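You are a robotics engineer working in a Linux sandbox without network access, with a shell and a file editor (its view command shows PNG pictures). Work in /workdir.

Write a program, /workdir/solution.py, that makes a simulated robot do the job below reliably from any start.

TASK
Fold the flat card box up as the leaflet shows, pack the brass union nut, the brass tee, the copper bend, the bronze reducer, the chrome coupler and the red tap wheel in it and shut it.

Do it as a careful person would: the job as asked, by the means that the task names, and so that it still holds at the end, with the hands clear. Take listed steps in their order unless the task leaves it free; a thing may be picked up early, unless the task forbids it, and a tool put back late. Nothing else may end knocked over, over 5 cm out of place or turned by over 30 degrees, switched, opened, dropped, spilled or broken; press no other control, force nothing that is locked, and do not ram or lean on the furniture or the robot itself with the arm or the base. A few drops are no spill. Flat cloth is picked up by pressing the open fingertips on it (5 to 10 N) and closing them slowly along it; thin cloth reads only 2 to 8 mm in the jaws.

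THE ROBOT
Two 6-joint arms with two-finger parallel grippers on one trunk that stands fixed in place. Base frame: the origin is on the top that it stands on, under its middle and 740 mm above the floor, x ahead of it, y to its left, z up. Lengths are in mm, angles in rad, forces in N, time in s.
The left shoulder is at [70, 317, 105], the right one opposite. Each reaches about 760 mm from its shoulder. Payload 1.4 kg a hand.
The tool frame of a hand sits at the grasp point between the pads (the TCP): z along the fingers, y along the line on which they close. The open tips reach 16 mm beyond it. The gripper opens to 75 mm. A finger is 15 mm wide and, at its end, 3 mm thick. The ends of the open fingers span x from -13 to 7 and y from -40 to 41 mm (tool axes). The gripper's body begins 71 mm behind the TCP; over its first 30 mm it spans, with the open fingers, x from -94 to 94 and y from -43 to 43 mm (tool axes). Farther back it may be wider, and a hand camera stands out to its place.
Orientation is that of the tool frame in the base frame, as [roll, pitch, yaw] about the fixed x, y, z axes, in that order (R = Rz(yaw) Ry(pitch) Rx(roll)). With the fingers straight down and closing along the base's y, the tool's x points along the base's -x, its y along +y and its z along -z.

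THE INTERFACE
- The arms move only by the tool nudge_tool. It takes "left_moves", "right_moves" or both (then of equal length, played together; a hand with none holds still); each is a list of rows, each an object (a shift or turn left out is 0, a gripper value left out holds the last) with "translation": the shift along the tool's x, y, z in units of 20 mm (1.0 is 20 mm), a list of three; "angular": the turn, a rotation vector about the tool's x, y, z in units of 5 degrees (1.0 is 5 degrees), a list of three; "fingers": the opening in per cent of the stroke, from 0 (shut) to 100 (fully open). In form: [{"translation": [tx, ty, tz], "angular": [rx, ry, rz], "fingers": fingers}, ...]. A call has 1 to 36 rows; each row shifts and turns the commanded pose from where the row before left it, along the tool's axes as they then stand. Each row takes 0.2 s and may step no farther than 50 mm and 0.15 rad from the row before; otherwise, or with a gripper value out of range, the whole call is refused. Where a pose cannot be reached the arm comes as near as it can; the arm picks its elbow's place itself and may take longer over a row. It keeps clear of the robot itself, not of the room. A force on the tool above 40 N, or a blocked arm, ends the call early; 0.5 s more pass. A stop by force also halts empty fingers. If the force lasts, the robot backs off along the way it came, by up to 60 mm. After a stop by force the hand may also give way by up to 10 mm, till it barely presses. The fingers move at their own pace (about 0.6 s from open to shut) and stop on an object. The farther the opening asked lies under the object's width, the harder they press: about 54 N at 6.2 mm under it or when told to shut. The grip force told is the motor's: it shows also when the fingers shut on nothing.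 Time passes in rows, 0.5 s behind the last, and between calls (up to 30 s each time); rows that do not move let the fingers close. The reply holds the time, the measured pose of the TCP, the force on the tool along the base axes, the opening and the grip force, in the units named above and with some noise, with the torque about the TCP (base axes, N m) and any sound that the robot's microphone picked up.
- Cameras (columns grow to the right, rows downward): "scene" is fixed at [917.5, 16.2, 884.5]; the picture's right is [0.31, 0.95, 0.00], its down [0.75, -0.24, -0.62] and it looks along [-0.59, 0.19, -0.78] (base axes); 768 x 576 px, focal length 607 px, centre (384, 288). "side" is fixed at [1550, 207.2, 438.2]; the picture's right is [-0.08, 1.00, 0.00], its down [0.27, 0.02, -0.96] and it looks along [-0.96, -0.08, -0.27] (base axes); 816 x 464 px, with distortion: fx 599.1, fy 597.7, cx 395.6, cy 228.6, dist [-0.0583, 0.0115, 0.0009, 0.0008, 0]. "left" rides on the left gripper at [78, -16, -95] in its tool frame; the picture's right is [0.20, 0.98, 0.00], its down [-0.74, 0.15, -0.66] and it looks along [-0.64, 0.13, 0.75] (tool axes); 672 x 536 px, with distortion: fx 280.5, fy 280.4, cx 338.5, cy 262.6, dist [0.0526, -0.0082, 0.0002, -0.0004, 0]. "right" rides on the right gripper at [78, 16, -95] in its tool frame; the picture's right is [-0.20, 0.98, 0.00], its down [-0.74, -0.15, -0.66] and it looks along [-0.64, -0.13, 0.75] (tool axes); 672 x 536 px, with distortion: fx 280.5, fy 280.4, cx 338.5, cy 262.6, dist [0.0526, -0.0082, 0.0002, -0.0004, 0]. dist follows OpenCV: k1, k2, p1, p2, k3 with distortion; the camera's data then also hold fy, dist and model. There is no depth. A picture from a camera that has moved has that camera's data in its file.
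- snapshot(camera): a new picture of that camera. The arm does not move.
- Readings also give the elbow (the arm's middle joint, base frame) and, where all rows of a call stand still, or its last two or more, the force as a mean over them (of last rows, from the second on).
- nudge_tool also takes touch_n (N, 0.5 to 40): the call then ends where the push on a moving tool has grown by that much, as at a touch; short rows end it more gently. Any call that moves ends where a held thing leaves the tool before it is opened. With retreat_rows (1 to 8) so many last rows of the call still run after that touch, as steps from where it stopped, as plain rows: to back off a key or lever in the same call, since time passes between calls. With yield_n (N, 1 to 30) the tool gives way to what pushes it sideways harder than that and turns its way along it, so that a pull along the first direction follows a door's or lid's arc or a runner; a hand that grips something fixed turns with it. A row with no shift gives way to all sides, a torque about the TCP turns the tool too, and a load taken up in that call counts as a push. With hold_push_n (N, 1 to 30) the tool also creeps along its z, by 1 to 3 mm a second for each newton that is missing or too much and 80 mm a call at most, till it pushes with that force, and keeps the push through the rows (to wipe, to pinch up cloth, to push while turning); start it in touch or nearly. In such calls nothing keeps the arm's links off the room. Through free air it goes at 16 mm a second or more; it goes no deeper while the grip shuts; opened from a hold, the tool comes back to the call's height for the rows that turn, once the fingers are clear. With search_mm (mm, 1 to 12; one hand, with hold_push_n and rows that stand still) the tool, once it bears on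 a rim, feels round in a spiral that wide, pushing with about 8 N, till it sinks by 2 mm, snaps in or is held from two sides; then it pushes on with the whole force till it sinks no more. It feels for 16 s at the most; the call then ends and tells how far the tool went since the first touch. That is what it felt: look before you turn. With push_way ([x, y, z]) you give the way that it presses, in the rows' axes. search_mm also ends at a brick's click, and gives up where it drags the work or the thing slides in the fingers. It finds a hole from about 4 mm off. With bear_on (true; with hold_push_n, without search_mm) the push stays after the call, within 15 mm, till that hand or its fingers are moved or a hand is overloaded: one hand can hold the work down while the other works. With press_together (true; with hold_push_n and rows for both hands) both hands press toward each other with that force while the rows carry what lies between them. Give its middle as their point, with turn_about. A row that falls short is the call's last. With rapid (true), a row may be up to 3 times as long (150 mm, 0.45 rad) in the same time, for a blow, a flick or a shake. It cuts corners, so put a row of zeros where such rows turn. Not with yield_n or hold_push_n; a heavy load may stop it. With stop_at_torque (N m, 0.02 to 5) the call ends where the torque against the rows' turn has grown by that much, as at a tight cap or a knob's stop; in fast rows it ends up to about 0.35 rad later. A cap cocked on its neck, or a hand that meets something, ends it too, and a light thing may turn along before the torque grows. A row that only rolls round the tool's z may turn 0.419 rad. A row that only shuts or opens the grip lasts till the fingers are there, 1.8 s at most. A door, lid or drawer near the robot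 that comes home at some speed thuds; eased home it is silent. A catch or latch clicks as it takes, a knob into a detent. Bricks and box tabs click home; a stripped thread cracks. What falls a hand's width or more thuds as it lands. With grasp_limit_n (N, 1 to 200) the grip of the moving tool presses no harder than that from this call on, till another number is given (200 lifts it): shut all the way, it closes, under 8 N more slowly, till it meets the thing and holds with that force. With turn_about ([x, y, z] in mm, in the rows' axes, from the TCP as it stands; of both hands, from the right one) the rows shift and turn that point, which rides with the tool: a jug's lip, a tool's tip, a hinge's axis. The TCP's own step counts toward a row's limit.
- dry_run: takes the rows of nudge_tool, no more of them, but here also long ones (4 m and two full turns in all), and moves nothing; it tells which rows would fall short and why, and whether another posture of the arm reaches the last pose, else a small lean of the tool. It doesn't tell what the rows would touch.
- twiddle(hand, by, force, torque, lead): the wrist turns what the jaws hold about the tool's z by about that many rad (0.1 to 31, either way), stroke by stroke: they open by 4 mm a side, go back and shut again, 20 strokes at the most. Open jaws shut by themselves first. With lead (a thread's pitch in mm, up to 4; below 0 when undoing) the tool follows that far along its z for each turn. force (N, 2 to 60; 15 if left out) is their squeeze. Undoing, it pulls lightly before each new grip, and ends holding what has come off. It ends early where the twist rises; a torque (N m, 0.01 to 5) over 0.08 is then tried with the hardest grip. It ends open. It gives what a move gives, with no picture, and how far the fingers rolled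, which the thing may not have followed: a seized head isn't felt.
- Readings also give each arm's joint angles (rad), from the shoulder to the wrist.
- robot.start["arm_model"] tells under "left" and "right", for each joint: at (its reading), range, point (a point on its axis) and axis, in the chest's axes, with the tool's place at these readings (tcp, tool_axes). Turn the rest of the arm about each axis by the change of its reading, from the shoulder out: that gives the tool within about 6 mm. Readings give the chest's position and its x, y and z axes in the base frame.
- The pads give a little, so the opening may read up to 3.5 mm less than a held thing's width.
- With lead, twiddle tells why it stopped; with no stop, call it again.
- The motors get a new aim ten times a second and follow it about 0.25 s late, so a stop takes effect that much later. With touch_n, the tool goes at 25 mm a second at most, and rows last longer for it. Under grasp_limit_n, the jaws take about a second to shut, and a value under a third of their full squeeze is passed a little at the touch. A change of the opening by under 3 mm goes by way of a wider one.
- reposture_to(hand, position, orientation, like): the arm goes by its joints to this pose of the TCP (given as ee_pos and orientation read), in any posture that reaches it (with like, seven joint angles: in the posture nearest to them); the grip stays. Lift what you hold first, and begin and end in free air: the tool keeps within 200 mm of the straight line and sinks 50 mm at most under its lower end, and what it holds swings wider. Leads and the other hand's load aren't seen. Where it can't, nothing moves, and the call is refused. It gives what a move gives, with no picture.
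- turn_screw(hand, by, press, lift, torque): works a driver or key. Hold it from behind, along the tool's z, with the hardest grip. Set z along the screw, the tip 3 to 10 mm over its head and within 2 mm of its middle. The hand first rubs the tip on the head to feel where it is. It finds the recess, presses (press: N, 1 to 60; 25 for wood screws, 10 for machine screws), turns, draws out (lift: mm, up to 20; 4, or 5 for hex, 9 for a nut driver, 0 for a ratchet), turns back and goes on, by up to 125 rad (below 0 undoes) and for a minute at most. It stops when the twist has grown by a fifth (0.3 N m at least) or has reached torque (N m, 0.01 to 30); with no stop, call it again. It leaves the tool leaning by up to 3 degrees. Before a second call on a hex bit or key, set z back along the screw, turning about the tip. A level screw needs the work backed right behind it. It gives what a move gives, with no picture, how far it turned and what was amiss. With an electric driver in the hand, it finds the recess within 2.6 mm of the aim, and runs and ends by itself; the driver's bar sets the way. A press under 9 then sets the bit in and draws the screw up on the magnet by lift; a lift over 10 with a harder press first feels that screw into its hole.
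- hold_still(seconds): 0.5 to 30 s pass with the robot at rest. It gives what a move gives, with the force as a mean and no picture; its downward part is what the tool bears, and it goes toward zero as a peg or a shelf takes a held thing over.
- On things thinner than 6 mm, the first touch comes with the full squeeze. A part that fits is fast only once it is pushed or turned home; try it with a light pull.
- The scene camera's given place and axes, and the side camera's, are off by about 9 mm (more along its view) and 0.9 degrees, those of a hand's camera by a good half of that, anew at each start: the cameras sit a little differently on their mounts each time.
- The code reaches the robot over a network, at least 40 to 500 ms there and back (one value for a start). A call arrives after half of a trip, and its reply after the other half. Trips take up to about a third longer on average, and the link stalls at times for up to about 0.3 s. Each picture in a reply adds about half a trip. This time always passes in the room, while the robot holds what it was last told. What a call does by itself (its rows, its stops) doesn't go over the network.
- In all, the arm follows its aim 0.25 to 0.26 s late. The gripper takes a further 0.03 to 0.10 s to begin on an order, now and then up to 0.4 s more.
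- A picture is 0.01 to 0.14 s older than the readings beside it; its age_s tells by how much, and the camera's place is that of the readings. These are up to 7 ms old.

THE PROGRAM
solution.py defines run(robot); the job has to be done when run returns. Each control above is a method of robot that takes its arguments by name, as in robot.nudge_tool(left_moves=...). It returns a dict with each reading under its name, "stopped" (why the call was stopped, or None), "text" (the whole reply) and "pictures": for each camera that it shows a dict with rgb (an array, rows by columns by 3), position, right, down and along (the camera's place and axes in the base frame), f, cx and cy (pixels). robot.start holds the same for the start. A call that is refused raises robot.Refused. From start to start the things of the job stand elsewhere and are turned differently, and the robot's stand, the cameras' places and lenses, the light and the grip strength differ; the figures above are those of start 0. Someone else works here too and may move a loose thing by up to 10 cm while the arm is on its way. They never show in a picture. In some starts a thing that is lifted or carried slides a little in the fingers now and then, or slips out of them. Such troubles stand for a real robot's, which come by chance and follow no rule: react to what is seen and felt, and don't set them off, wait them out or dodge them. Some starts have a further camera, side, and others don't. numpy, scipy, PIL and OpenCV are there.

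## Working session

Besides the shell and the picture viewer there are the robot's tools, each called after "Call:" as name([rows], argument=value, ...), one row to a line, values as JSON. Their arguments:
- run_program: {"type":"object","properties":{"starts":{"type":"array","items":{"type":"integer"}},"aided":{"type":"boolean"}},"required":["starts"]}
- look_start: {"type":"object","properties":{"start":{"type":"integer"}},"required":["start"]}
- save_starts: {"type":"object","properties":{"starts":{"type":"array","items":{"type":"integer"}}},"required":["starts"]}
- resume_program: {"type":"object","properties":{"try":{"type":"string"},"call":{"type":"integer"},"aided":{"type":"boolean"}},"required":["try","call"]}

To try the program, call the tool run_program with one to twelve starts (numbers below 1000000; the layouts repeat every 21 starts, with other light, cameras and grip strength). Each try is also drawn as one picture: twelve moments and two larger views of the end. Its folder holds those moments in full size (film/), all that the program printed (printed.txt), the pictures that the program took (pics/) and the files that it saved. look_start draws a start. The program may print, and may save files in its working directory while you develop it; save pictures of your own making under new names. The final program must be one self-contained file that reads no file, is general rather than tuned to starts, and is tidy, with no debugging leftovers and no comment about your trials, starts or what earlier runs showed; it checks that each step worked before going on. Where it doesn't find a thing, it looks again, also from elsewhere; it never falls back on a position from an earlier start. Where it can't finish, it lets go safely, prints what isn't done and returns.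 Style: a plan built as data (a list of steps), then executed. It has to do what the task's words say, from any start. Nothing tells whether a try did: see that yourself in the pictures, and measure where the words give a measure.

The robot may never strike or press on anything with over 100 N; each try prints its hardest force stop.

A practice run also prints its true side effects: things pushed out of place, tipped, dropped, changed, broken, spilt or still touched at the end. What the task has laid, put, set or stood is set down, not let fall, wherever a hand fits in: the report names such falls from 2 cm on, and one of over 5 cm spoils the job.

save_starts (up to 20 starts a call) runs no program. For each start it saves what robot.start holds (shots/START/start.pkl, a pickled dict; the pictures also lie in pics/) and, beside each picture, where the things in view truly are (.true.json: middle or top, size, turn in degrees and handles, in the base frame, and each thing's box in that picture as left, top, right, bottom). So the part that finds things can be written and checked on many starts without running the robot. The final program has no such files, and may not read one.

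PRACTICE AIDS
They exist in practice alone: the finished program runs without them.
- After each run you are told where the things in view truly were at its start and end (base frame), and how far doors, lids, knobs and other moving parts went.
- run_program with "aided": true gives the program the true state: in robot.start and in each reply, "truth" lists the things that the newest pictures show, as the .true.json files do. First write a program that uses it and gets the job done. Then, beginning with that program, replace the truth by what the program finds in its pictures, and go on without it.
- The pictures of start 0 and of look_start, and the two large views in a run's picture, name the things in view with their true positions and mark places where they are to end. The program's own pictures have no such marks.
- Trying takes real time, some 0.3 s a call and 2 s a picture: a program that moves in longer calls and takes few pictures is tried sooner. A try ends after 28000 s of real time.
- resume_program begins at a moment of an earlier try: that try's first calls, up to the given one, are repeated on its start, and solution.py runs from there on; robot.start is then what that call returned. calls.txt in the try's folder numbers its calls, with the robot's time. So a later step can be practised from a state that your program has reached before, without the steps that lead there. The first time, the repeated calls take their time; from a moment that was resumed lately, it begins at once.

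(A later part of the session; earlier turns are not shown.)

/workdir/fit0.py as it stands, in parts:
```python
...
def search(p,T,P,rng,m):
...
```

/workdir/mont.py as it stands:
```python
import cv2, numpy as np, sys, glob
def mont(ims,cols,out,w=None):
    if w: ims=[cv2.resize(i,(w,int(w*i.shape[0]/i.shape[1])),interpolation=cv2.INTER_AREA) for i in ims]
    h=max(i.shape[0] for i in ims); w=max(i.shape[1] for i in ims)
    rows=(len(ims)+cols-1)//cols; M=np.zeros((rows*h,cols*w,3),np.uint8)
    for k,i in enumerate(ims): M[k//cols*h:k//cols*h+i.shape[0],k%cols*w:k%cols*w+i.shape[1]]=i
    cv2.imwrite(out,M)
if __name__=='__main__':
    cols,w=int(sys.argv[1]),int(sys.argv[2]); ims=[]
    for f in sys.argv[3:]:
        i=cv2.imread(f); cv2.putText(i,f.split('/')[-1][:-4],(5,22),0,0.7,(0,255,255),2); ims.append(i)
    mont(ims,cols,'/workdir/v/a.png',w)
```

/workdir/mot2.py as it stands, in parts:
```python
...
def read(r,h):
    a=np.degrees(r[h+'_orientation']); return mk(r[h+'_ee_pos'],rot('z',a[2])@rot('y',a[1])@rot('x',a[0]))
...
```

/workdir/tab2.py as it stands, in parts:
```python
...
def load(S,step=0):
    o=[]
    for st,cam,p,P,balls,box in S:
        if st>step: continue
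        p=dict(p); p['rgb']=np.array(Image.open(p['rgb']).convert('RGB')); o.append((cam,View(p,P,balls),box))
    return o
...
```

View /workdir/v/a.png

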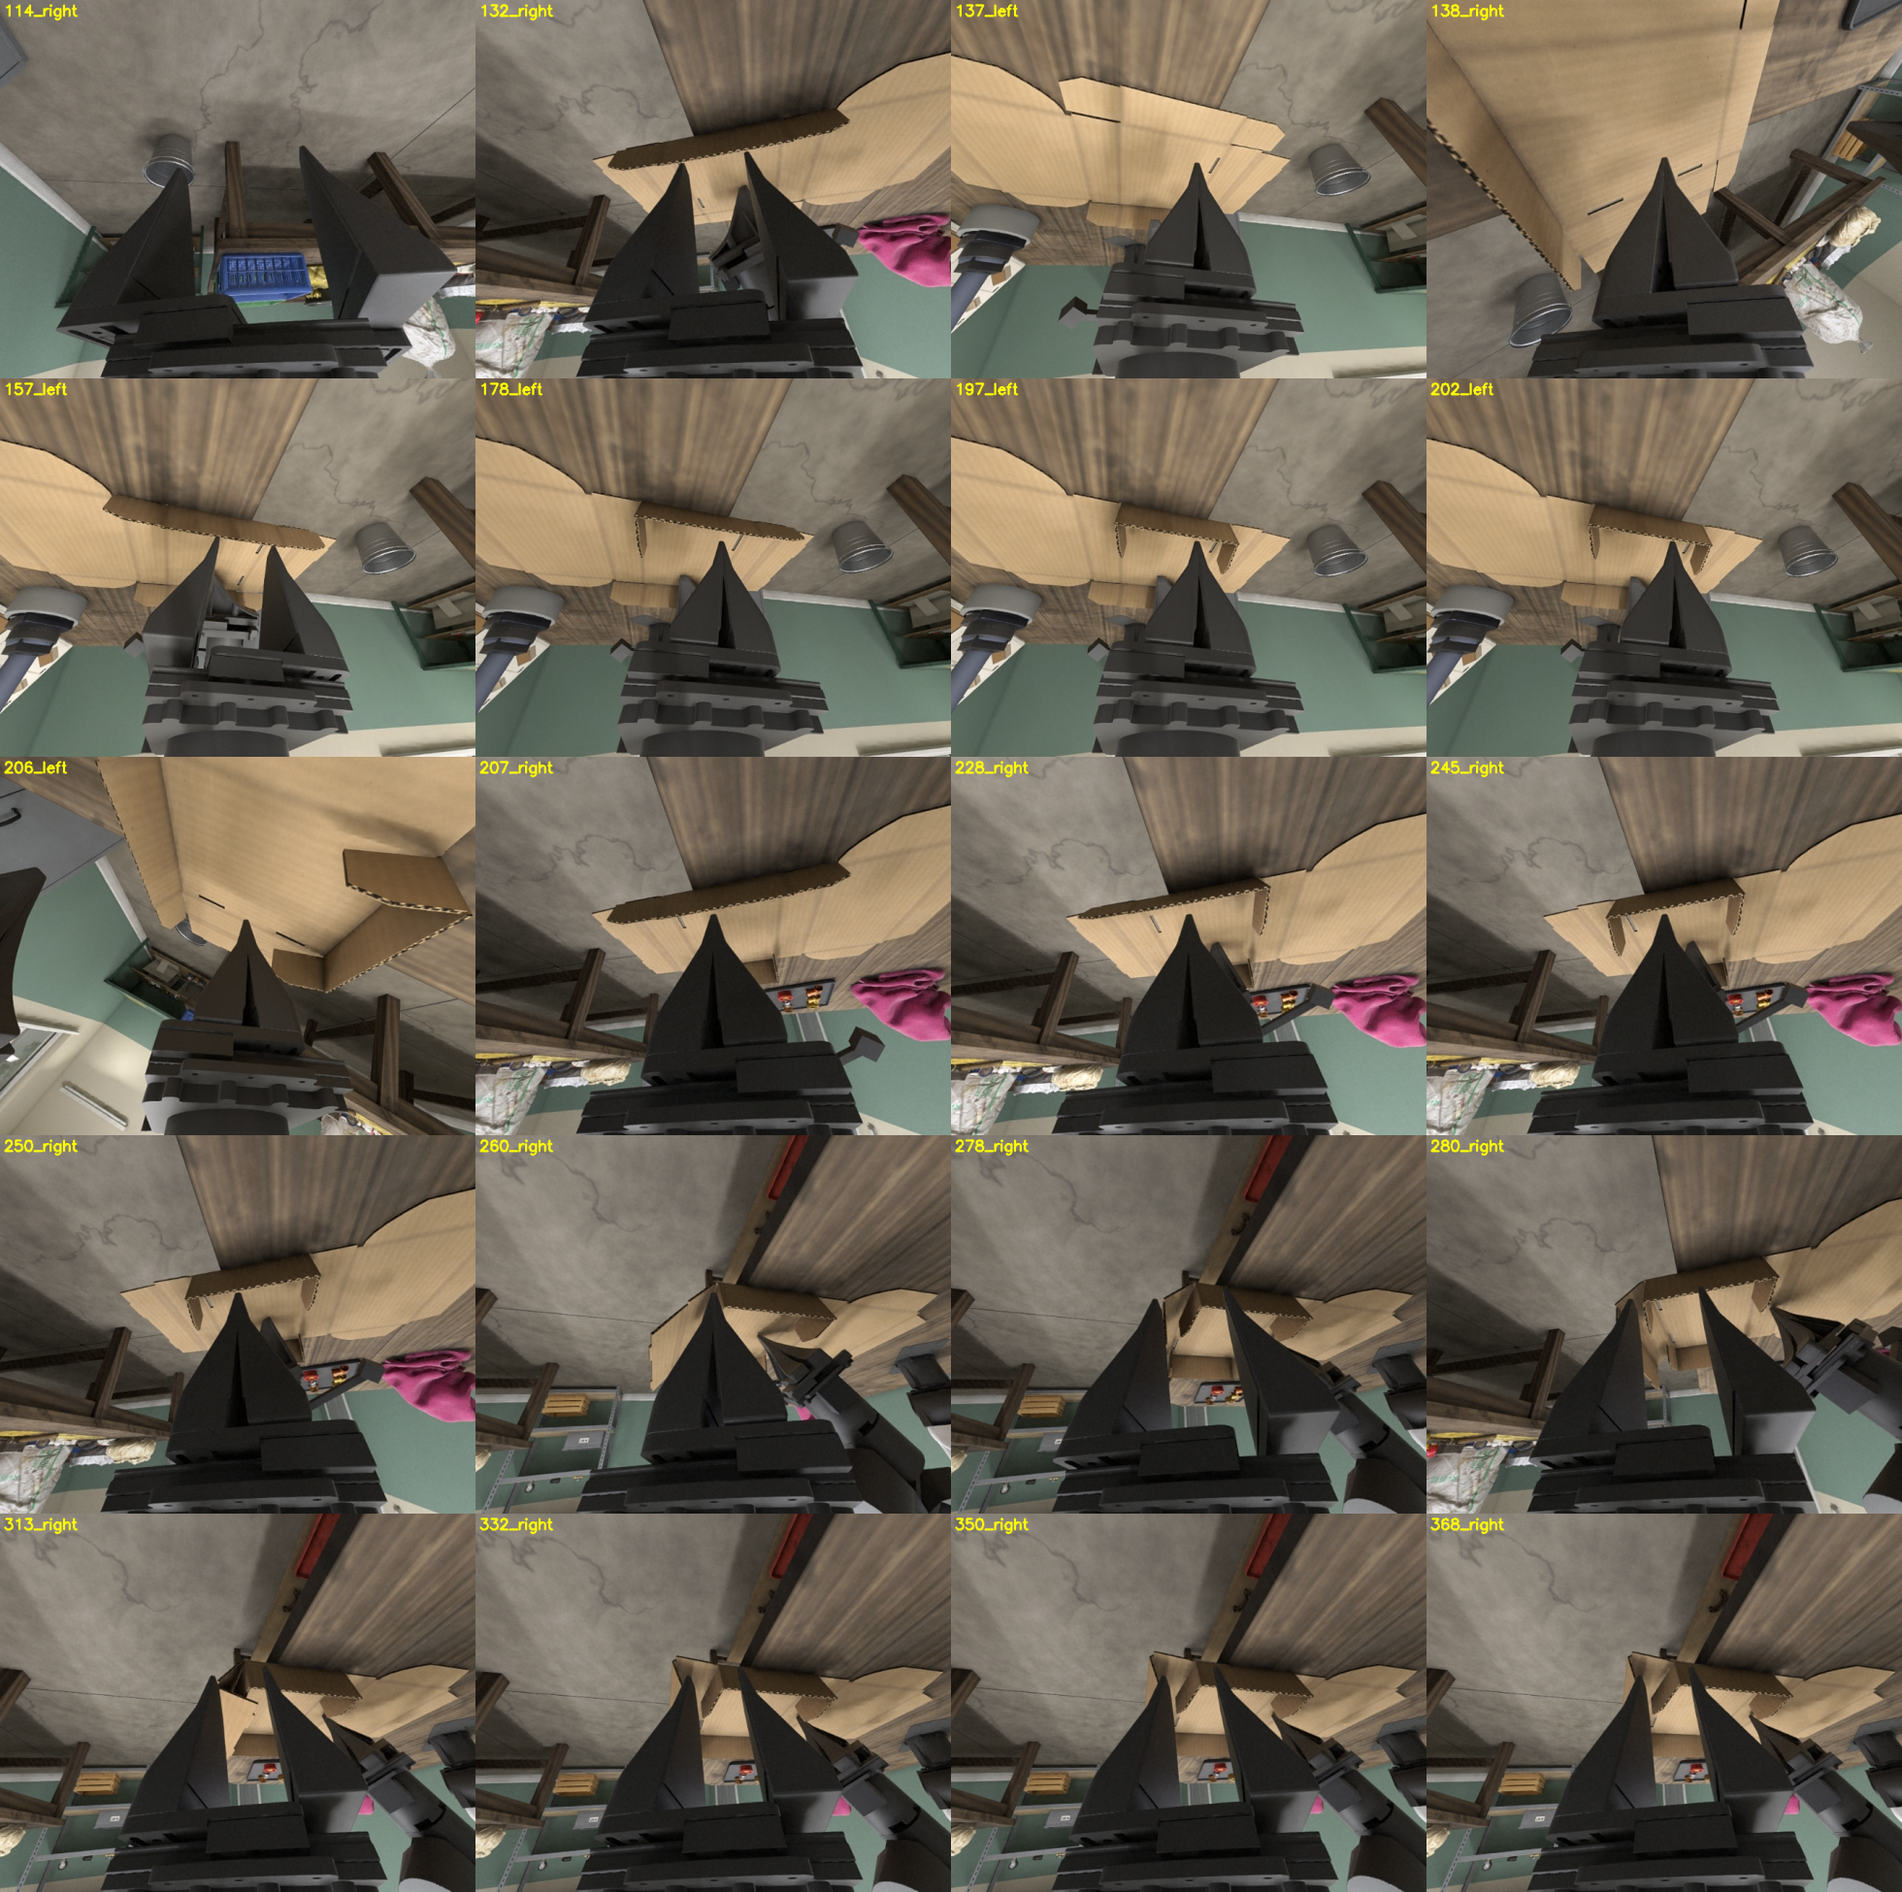

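```bash
cd /workdir; cat > clicks.py <<'E'
import sys,glob,pickle,re
import numpy as np
from prog import *
for d in sorted(glob.glob('runs/'+sys.argv[1]+'_*')):
    L=open(d+'/dev.txt').read().split('\n'); st={}
    for l in L:
        if l.startswith('STEP'): st[int(l.split()[1])]=int(re.search(r'call (\d+)',l)[1])
    if 14 not in st: continue
    cl=[(int(l.split()[1])-st[14],l.count('click')) for l in L if l.startswith('  !!') and 'click' in l]
    LOG,RES=pickle.load(open(d+'/log.pkl','rb'))
    R=[r for r in RES if r['h']=='right' and st[14]-2<=r['call']<=st[14]+7]
    print(d[5:19],'n13',st[14]-st[13],'clicks',cl[:3],' '.join('%d:(%.0f %.0f w%.1f)'%(r['call']-st[14],r['at'][1,3],r['at'][2,3],r['w']) for r in R if r['call']-st[14] in(-1,2,3,4,6)), [ '%.0f/%.0f'%(r['at'][1,3],r['at'][2,3]) for r in RES if r['h']=='right' and r['step']==14 and r['push'][2]<-19.5][1:2])
E
python3 clicks.py '09[234]'; cat rr.py
```

```text
092_start4001 n13 16 clicks [(4, 2)] -1:(-60 2 w9.9) 2:(-60 23 w18.3) 3:(-60 23 w8.7) 4:(-59 18 w9.0) 6:(-60 21 w9.0) ['-63/46']
092_start4004 n13 12 clicks [(4, 2)] -1:(-64 2 w9.2) 2:(-60 22 w18.3) 3:(-63 24 w8.8) 4:(-62 15 w9.0) 6:(-63 18 w9.0) ['-61/45']
092_start4005 n13 17 clicks [(4, 2)] -1:(-65 2 w9.0) 2:(-60 22 w17.9) 3:(-63 23 w9.3) 4:(-63 0 w9.3) 6:(-65 3 w9.3) ['-64/44']
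092_start4007 n13 12 clicks [(10, 2)] -1:(-68 3 w10.3) 2:(-63 21 w18.1) 3:(-66 22 w9.0) 4:(-67 11 w9.0) 6:(-68 14 w8.8) ['-62/45']
092_start4010 n13 12 clicks [(5, 2)] -1:(-64 3 w10.5) 2:(-59 21 w18.4) 3:(-63 22 w8.8) 4:(-63 14 w8.8) 6:(-63 18 w8.8) ['-61/45']
092_start4012 n13 12 clicks [(10, 2)] -1:(-62 2 w10.6) 2:(-59 21 w18.2) 3:(-62 22 w8.9) 4:(-62 15 w8.9) 6:(-63 18 w8.9) ['-61/44']
092_start4013 n13 12 clicks [(10, 2)] -1:(-63 3 w10.9) 2:(-59 23 w17.7) 3:(-63 25 w8.9) 4:(-63 16 w8.9) 6:(-63 20 w8.9) ['-63/45']
092_start4015 n13 12 clicks [(4, 2)] -1:(-65 3 w9.6) 2:(-60 21 w18.5) 3:(-63 23 w8.9) 4:(-63 13 w9.2) 6:(-63 16 w8.9) ['-62/45']
092_start4019 n13 12 clicks [(10, 2)] -1:(-64 3 w12.8) 2:(-60 20 w17.9) 3:(-60 21 w14.1) 4:(-64 0 w8.8) 6:(-65 3 w8.8) ['-60/44']
093_start4028 n13 17 clicks [(10, 2)] -1:(-64 3 w12.5) 2:(-60 21 w17.9) 3:(-63 22 w9.9) 4:(-64 15 w8.7) 6:(-64 18 w8.7) ['-63/45']
093_start4035 n13 12 clicks [(10, 2)] -1:(-63 2 w10.5) 2:(-59 21 w18.3) 3:(-62 22 w8.7) 4:(-62 17 w8.7) 6:(-63 20 w8.7) ['-62/46']
093_start4038 n13 56 clicks [(10, 2)] -1:(-65 2 w10.8) 2:(-61 20 w16.2) 3:(-62 21 w11.2) 4:(-65 1 w9.4) 6:(-64 3 w9.4) ['-62/46']
093_start4039 n13 12 clicks [(4, 2)] -1:(-63 3 w10.9) 2:(-60 20 w17.6) 3:(-62 22 w9.6) 4:(-63 2 w9.3) 6:(-63 3 w9.3) ['-62/46']
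093_start4041 n13 12 clicks [(4, 2)] -1:(-63 3 w11.2) 2:(-60 22 w17.9) 3:(-63 23 w9.8) 4:(-63 -1 w9.5) 6:(-63 3 w9.2) ['-63/45']
093_start4042 n13 17 clicks [(4, 2)] -1:(-66 1 w9.0) 2:(-61 21 w18.0) 3:(-64 23 w8.8) 4:(-64 14 w8.8) 6:(-66 17 w8.8) ['-62/44']
093_start4048 n13 12 clicks [(4, 2)] -1:(-61 2 w13.4) 2:(-60 21 w17.6) 3:(-61 23 w9.6) 4:(-60 13 w9.6) 6:(-62 4 w9.2) ['-63/45']
093_start4052 n13 17 clicks [(4, 2)] -1:(-63 2 w11.3) 2:(-61 22 w17.5) 3:(-63 22 w9.6) 4:(-64 2 w9.7) 6:(-64 3 w9.1) ['-61/44']
094_start4032 n13 12 clicks [(6, 2)] -1:(-65 3 w13.8) 2:(-63 21 w17.5) 3:(-66 22 w10.0) 4:(-68 8 w9.0) 6:(-68 10 w9.0) ['-63/45']
094_start4033 n13 13 clicks [(4, 2)] -1:(-63 3 w11.0) 2:(-60 21 w17.6) 3:(-63 20 w9.0) 4:(-63 -0 w9.2) 6:(-63 4 w9.2) ['-62/44']
094_start4037 n13 13 clicks [(10, 2)] -1:(-64 2 w10.5) 2:(-60 22 w18.4) 3:(-63 23 w8.8) 4:(-63 14 w9.0) 6:(-64 18 w8.8) ['-63/44']
094_start4043 n13 15 clicks [(5, 2)] -1:(-64 3 w9.2) 2:(-60 23 w18.3) 3:(-63 24 w8.8) 4:(-62 17 w8.8) 6:(-63 20 w8.8) ['-62/46']
094_start4044 n13 12 clicks [(10, 2)] -1:(-64 2 w10.4) 2:(-59 21 w18.2) 3:(-63 22 w8.7) 4:(-63 14 w8.8) 6:(-64 17 w8.8) ['-62/44']
094_start4045 n13 12 clicks [(10, 2)] -1:(-66 4 w10.4) 2:(-60 22 w18.3) 3:(-64 23 w8.8) 4:(-65 15 w8.9) 6:(-65 17 w8.8) ['-65/46']
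094_start4047 n13 17 clicks [(10, 2)] -1:(-64 2 w9.4) 2:(-59 20 w18.3) 3:(-60 21 w13.3) 4:(-64 -1 w9.0) 6:(-63 3 w9.0) ['-63/44']
094_start4050 n13 12 clicks [(10, 2)] -1:(-66 3 w9.2) 2:(-60 21 w18.2) 3:(-64 22 w8.7) 4:(-64 15 w8.7) 6:(-65 18 w9.0) ['-61/45']
094_start4051 n13 12 clicks [(4, 2)] -1:(-62 2 w11.5) 2:(-60 23 w17.6) 3:(-62 23 w9.6) 4:(-62 -0 w9.3) 6:(-62 3 w9.3) ['-62/45']
"hand records of a run between two calls"
import pickle,numpy as np,sys,glob
from prog import *
np.set_printoptions(precision=1,suppress=True)
L,R=pickle.load(open(sorted(glob.glob('/workdir/runs/'+sys.argv[1]+'*/log.pkl'),key=len)[0],'rb'))
lo,hi=(int(sys.argv[2]),int(sys.argv[3])) if len(sys.argv)>3 else (0,9999)
for r in R:
    if lo<=r['call']<=hi: print(r['call'],r['h'][0],r['at'][:3,3],r['aim'][:3,3],r['push'],r['F'],'w%.1f'%r['w'],'t%.0f'%r['t'])
```

```bash
cd /workdir; P=runs/097_start5029/pics; python3 mont.py 3 660 $P/280_right.png $P/313_right.png $P/332_right.png runs/097_start5029/film/09* runs/097_start5029/film/10* $(ls runs/097_start5028/pics/3[01]*_right.png | head -1)
```

```text
(no output)
```

View /workdir/v/a.png

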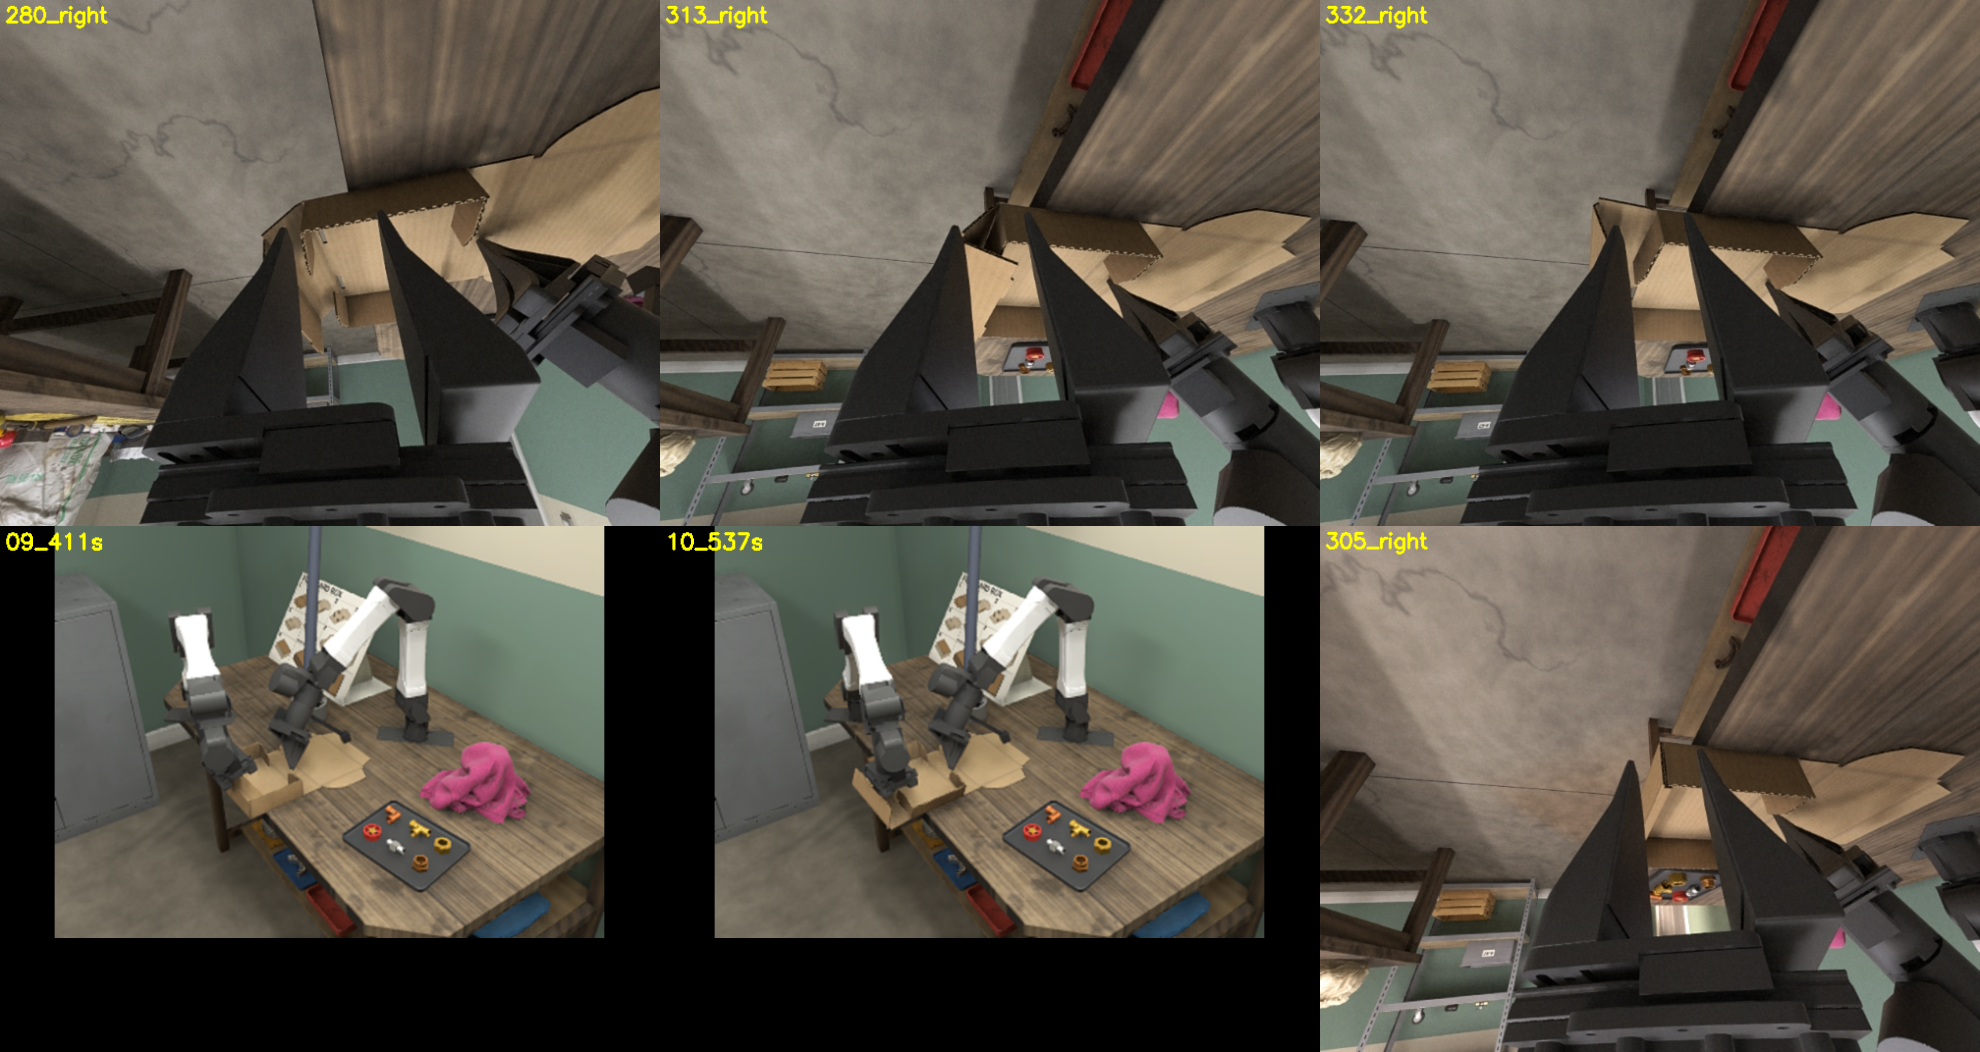

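```bash
cd /workdir; cat src/h_walls.py; cat src/y_plan.py
```

```text
# ---------------------------------------------------------------- folding the walls

SIGN = {"left": -1, "right": 1}
FRONT = ["left corner", "left front", "scene"]
FRONT_HINGE = np.array([0, -69.2, CARD / 2])


def rays(way, angle):
    """For a panel that lay flat toward way and is raised by angle: the way out along it, and its inner normal."""
    return cos(angle) * compass(way) + sin(angle) * UP, cos(angle) * UP - sin(angle) * compass(way)


def let_go_of_card(rig):
    if rig.pinching:
        rig.move(grip={"right": 32}, right=pose([*rig.at("right")[:2, 3], PINCH[2, 3]], PINCH[:3, :3]))
    if rig.holder:
        rig.lift_off(rig.holder, 70)
    rig.holder, rig.pinching = None, False


def hold_down(rig, hand, place, R, force):
    """Press shut fingers on the card at the table's edge, so that the other hand can work on it."""
    spot = pose([*place, CARD], R)
    if rig.holder == hand:
        way = [rig.aim(hand), shift(z=12) @ rig.aim(hand), shift(z=12) @ spot]
    else:
        if rig.holder:
            other = rig.holder
            let_go_of_card(rig)
            rig.travel(other, LOOKOUTS[OTHER[other] + " flank"][1], 0)
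        rig.travel(hand, shift(z=65) @ spot, 0)
        if not locate(rig, [rig.view(h) for h in HANDS]) or not at_edge(rig, 2.5):
            bring_to_edge(rig)
            rig.travel(hand, shift(z=65) @ spot, 0)
        way = [shift(z=3) @ spot]
    rig.move(**{hand: way + [(spot, -force * UP)]})
    rig.holder = hand


def raise_side(rig, side):
    """Get a finger under the overhanging end of a side and fold it well past upright, since it springs back."""
    s, hand, way, opening = SIGN[side], OTHER[side], 90 - 90 * SIGN[side], 38

    def stage(angle):
        slant = np.clip(angle, 45, 85)
        (out, normal), (shaft, across) = rays(way, angle), rays(way, slant)
        tip = np.array([s * 96.5, np.interp(angle, [20, 90], [-58, -45]), CARD / 2])
        tip += 45 * out - 22 * shaft if angle <= 45 else np.interp(angle, [45, 90, 135], [23, 27, 32]) * out
        tip -= np.interp(angle, [90, 135], [1.5, 3]) * normal
        push = normal * np.interp(angle, [0, 5, 10, 20, 45, 80, 95, 135], [0, 2, 3.5, 4, 4, 5, 6.5, 7.5])
        push -= out * np.interp(angle, [0, 5, 10, 20, 30, 45, 90, 135], [0, 3, 5, 4, 2.5, 0, 0, -3])
        R = leaning(-90, way + 180, 90 - slant) @ turn("y", -22 if s > 0 else -5)
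        return pose(tip + across * opening / 2, R), push

    hold_down(rig, side, (-15 * s, 10), leaning(-80, 0, 33) if s > 0 else leaning(-90, -140, 33), 23)
    first = max(rig.angles.get(side + " side", 0) - 15, 0)
    start = stage(first)[0]
    entry = start @ shift(z=-45) if first else shift(x=30 * s) @ start
    rig.travel(hand, shift(20 * s, -5, 55) @ entry, opening)
    rig.move(step=15, **{hand: [entry, entry, entry, start]})
    rig.move(step=7, **{hand: [start] + [stage(a) for a in (3, 5, 8, *range(10, 46, 5)) if a > first]})
    rig.follow(hand, [stage(a) for a in (45, 65, 85, 105, 120, 132, 141, 141) if a > first], 10, 4)
    rig.wait(1.5)
    rig.move(step=12, **{hand: [stage(a)[0] for a in (115, 95, 80)] + [stage(80)[0] @ shift(z=-45)]})


def fold_ear(rig, side, end):
    """Sweep an ear of a raised side inward with shut fingers; end is -1 at the front and 1 at the back."""
    s, hand = SIGN[side], OTHER[side]

    def stage(angle, height=None):
        R, radius, stand_off, low = leaning(90 * end, 0, np.interp(angle, [30, 90], [27, 8])), 35, 7, 16
        force = np.interp(angle, [-20, 0, 20, 90, 150, 170], [0, 2, 1.5, 1, 1.5, 2.5])
        if s > 0:
            pitch = np.interp(angle, [90, 160], [38, 15]) if end > 0 else 20
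            R = leaning(-90, 180, np.interp(angle, [40, 110], [30, 0])) @ turn("y", -pitch)
            radius = 37 if end > 0 else np.interp(angle, [40, 110], [44, 38])
            stand_off = np.interp(angle, [40, 90, 130], [7, 10 if end > 0 else 13, 8.5])
            low = 16 if end > 0 else np.interp(angle, [40, 90], [16, 22])
        out, normal = np.array([[-sin(angle), cos(angle), 0], [-cos(angle), -sin(angle), 0]]) * [s, end, 1]
        hinge = np.array([s * np.interp(angle, [0, 90, 150], [96, 99, 102]), 65.8 * end, height or low])
        return pose(hinge + radius * out - stand_off * normal, R), force * normal

    if rig.holder != side or rig.aim(side)[1, 3] > 12 or abs(rig.aim(side)[0, 3] + 15) < 8:
        hold_down(rig, side, *(((-45, 0), leaning(-80, 0, 30)) if s > 0 else ((10, 10), leaning(-90, -140, 30))), 19)
    first = max(rig.angles.get(f"{side} {'back' if end > 0 else 'front'} ear", 0) - 40, -40)
    rig.travel(hand, stage(first, 75)[0], 0)
    rig.move(step=25, **{hand: stage(first)[0]})
    last = 160 + 20 * end
    rig.follow(hand, [stage(a) for a in (*range(-20, last + 1, 20), last) if a > first], 10, 3)
    rig.wait(1)
    back = [stage(135), stage(110), stage(100, 70)] if end > 0 else [stage(105), stage(95, 70)]
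    rig.move(step=15, **{hand: [T for T, _ in back]})


def straighten_side(rig, side):
    """Push a side back up that has leant outward while its ears were folded."""
    s, hand = SIGN[side], OTHER[side]
    R = leaning(-90, 180, 6) @ turn("y", -20) if s > 0 else leaning(-90, 0, 8)
    rig.travel(hand, pose([135 * s, 0, 70], R), 0)
    rig.move(step=20, **{hand: [pose([x * s, 0, z], R) for x, z in ((135, 25), (105, 25), (135, 70))]})


def raise_front(rig):
    """Get shut fingers under the overhanging front panels and swing them up about the floor's crease."""
    def stage(angle):
        (out, normal), (shaft, across) = rays(-90, angle), rays(-90, np.interp(angle, [40, 90], [40, 80]))
        tip = FRONT_HINGE + [-10, 0, 0] + (93 * out - 22 * shaft if angle <= 40 else 71 * out) - 1.5 * normal - 4 * across
        push = normal * np.interp(angle, [0, 5, 15, 25, 90], [0, 2, 3.5, 2.5, 3.5])
        push -= out * np.interp(angle, [0, 5, 15, 30, 40], [0, 2, 3, 1, 0])
        return pose(tip, pointing([np.interp(angle, [40, 90], [0.55, 0.15]), 0, 0] - shaft, across)), push

    rig.travel("right", pose([-170, -120, 110], leaning(-60, 30, 20)), 0)
    hold_down(rig, "left", (5, 22), leaning(-150, -90, 38), 22)
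    start = stage(0)[0]
    rig.travel("right", shift(0, -45, 40) @ start, 0)
    rig.move(step=18, right=[shift(y=-40) @ start, start])
    rig.move(step=9, right=[stage(a) for a in (3, 5, 8, *range(10, 40, 5), *range(40, 91, 10))])
    rig.wait(1)
    rig.move(step=20, right=[stage(70)[0], shift(0, -45, 10) @ stage(45)[0]])


def hold_back_wall(rig):
    if rig.holder != "left" or rig.aim("left")[1, 3] < 80:
        hold_down(rig, "left", (0, 95), leaning(-125, -90, 35), 20)


def crease_wall_top(rig):
    """Slip the jaws over the raised panels down to the wall's top crease, and roll them to break it."""
    def stage(wall, slant, force=0, back=None):
        (out, normal), (shaft, across) = rays(-90, wall), rays(-90, slant)
        tip = FRONT_HINGE + [-30, 0, 0] + 43 * out + (1.5 * normal - 3 * across if back is None else back * shaft)
        return pose(tip, leaning(0, 90, 90 - slant) @ turn("y", -np.interp(slant, [45, 100], [25, 0]))), -force * normal

    hold_back_wall(rig)
    wall = rig.angles["front wall"]
    slant = wall + rig.angles.get("wall top", 0)
    rig.travel("right", shift(z=-12) @ stage(wall, slant, back=80)[0], 50)
    rig.move(step=15, right=[stage(wall, slant, back=70), stage(wall, slant, back=0)])
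    rig.grip("right", 6)
    for stages in ([(45, 65, 4), (35, 85, 6)], [(28, 110, 6), (26, 130, 6)]):
        rig.move(step=6, angle=0.06, right=[stage(*s) for s in stages])
        rig.wait(1.5)
    rig.move(step=10, right=[stage(35, 115, 2), stage(45, 105)])
    rig.move(step=15, grip={"right": 42}, right=stage(45, 105, back=60))


def astride_front(opening, height, force=0, lean=0):
    """The outer finger lies against the upright front wall with its tip at that height, the other is inside."""
    R = leaning(0, 90, lean)
    return pose([-10, -70.7, height] + R[:, 1] * opening / 2, R), np.array([0, 1.0, -force])


def roll_inner_wall(rig):
    """Bring the front wall upright and the inner wall over the ears, so that the jaws end astride them."""
    R = leaning(0, 90, 15)

    def stage(slant, wall, force):
        out, normal = rays(-90, slant)
        tip = FRONT_HINGE + [-10, 0, 0] + 45.1 * rays(-90, wall)[0] + 41.7 * out - 1.5 * normal
        return pose(tip - R[:, 1] * 25, R), force * normal

    if rig.angles.get("inner wall", 0) < 15:
        way = [stage(*s) for s in ((95, 42, 0), (115, 58, 1.4), (138, 70, 2.2), (156, 78, 3), (170, 84, 5))]
    else:
        way = [(about(FRONT_HINGE, turn("x", tilt)) @ astride_front(44, 40, 0, 30 - tilt / 2)[0], NO_PUSH)
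               for tilt in (50, 35, 20, 0)]
    rig.travel("right", shift(0, -25, 50) @ way[0][0], 44)
    rig.move(right=shift(y=-25) @ way[0][0])
    rig.move(step=6, right=way + [astride_front(44, 35, 9, 12)])


def fold_inner_wall(rig):
    """Press the inner wall down over the ears with one finger and pinch it to the front wall."""
    hold_back_wall(rig)
    roll_inner_wall(rig)
    for force in (17, 20, 23, 26, 26):
        # The wall drags the ears inward, where they prop it up; they spring back when it is eased.
        rig.move(step=5, grip={"right": 48}, right=astride_front(48, 42, 0, 27))
        rig.move(grip={"right": 41}, right=astride_front(41, 42, 0, 27))
        rig.move(step=6, right=astride_front(41, 35, 9, 15))
        rig.move(step=3, grip={"right": 8}, squeeze=14, right=astride_front(36, 31, force, 15))
        rig.wait(1.5)
        if rig.at("right")[2, 3] < 25:
            break
    else:
        raise Failed("the inner wall does not give way")
    rig.angles["inner wall"] = 30
    rig.move(step=5, right=astride_front(26, 8, 10, 15))
    if rig.width("right") > 31:
        raise Failed("the inner wall is wedged between the jaws")
    for _ in range(3):
        opening = rig.width("right") + 6
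        rig.move(angle=0.08, grip={"right": opening}, squeeze=FULL_SQUEEZE, right=astride_front(opening - 2, 6, 5))
        rig.move(step=4, grip={"right": 8}, right=astride_front(16, 5, 8, 5))
        rig.wait(1)
        if rig.width("right") < 13:
            break


def inner_wall_down(rig):
    _, y, z = rig.at("right")[:3, 3]
    if z > 18 or y < -72 or not 7 < rig.width("right") < 13:
        return False
    rig.angles.update({"front wall": 89, "wall top": 80, "inner wall": 98, "left side": 88, "right side": 88,
                       "left front ear": 90, "right front ear": 90})
    return True


def drag_inner_wall(rig):
    """Pinch the double wall high up and drag the inner one down till its tabs catch in the slots."""
    if rig.at("right")[2, 3] > 30:
        rig.move(step=15, right=astride_front(26, 6)[0])
        rig.move(step=4, grip={"right": 8}, right=astride_front(12, 5, 4))
    rig.grip("right", 18)
    rig.move(step=10, right=astride_front(11, 22))
    rig.grip("right", 8)
    rig.move(right=astride_front(10, 17, 26))
    rig.wait(1.5)
    rig.move(right=astride_front(10, 14, 4))
    rig.grip("right", 30)
    rig.move(step=20, right=astride_front(26, 68)[0])


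def seat_tabs(rig):
    """Bring the inner wall's tabs into the slots, then press them home from above."""
    hold_back_wall(rig)
    astride = rig.at("right")[2, 3] < 30
    if not astride:
        rig.travel("right", astride_front(26, 68)[0], 38)
    if astride or not tabs_clicked(rig):
        drag_inner_wall(rig)
    on_top = pose([-10, -61.5, 48], upright(-90, 5))
    rig.move(angle=0.14, right=shift(z=20) @ on_top)
    rig.move(step=6, right=[shift(z=3) @ on_top, (on_top, -20 * UP)])
    rig.wait(0.5)
    rig.angles.update({"wall top": 88, "inner wall": 92})
    rig.move(right=[on_top, shift(z=20) @ on_top])


def tabs_clicked(rig):
    return rig.sounds.count("click") >= 2


def front_locked(rig):
    pressed = rig.angles["wall top"] > 85
    return pressed and creases_stand(rig, FRONT, {"front wall": (80, 89, 100)}) and tabs_clicked(rig)
# ---------------------------------------------------------------- the plan

Step = namedtuple("Step", "text action check")


def doing(function, *arguments):
    return lambda rig: function(rig, *arguments)


def showing(places, creases):
    return doing(creases_stand, places, creases)


def side_steps(side):
    places = [side + " flank", side + " corner", "scene"]
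    return [Step(f"raise the {side} side", doing(raise_side, side), showing(places, {side + " side": (68, 79, 110)}))]


def ear_steps(side):
    places = [side + " flank", side + " corner", "scene"]
    return [
        Step(f"fold in the {side} back ear", doing(fold_ear, side, 1),
             showing(places, {side + " side": (50, 68, 110), side + " back ear": (86, 98, 130)})),
        Step(f"fold in the {side} front ear", doing(fold_ear, side, -1),
             showing(places, {side + " side": (50, 68, 110), side + " front ear": (60, 80, 110)})),
        Step(f"set the {side} side upright", doing(straighten_side, side), showing(places, {side + " side": (70, 80, 110)})),
    ]


LID = ["left, scene", "by the lid", "right corner"]
PLAN = [
    Step("find the box", find_blank, measured),
    Step("slide it to the table's edge", bring_to_edge, at_edge),
    Step("measure the arms against it", measure_arms, measured),
    *side_steps("left"), *side_steps("right"), *ear_steps("right"), *ear_steps("left"),
    Step("raise the front wall", raise_front, showing(FRONT, {"front wall": (33, 48, 75)})),
    Step("fold the wall's top over", crease_wall_top, showing(FRONT, {"front wall": (20, 42, 75), "wall top": (38, 52, 90)})),
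    Step("fold the inner wall down", fold_inner_wall, inner_wall_down),
    Step("press its tabs into the slots", seat_tabs, front_locked),
    Step("raise the back wall and the lid", doing(lift_lid, (112, 229), 94), showing(LID, {"back wall": (24, 39, 50)})),
    Step("fold in the right wing", doing(crease_wing, "right"), showing(LID, {"back wall": (16, 29, 42), "right wing": (60, 78, 130)})),
    Step("fold in the left wing", doing(crease_wing, "left"), showing(LID, {"back wall": (16, 28, 42), "left wing": (60, 78, 130)})),
    Step("fold in the flap", crease_flap, showing(LID, {"back wall": (0, 16, 40), "flap": (44, 58, 85)})),
    Step("set the right wing upright", doing(press_wing, "right"), showing(LID, {"back wall": (0, 7, 40), "right wing": (86, 93, 130)})),
    Step("set the left wing upright", doing(press_wing, "left"), showing(LID, {"back wall": (0, 6, 40), "left wing": (86, 93, 130)})),
    Step("raise the lid again", doing(lift_lid, (70, 243), 82), showing(LID, {"back wall": (18, 28, 44)})),
    *[Step(f"pack the {name}", doing(pack, name), doing(packed, [name])) for name in FITTINGS],
    Step("see that all six are in the box", pack_the_rest, doing(packed, FITTINGS)),
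    Step("swing the lid over", swing_lid, doing(lid_shows, ["over", "sprung back", "ajar"])),
    Step("tuck the flap in", tuck_flap, doing(lid_shows, ["tucked", "shut"])),
    Step("press the lid home", press_lid, doing(lid_shows, ["shut"])),
    Step("take the hands away", clear_hands, hands_clear),
]
TRIES = 4


def carry_out(rig, step):
    """Do a step till its check passes."""
    for _ in range(TRIES):
        try:
            step.action(rig)
            if step.check(rig):
                return
            print(f"Not yet done: {step.text}.")
        except Failed as trouble:
            print(f"Trouble in the step '{step.text}': {trouble}.")
            back_off(rig)
            with suppress(Failed):
                if step.check(rig):
                    return
    raise GiveUp(f"the step '{step.text}' does not work")


def run(robot):
    rig = Rig(robot)
    for index, step in enumerate(PLAN):
        try:
            carry_out(rig, step)
        except GiveUp as reason:
            let_go(rig)
            print(f"Stopped, as {reason}. Not done:", "; ".join(left.text for left in PLAN[index:]) + ".")
            return
    print("The box is folded, packed and shut.")
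```

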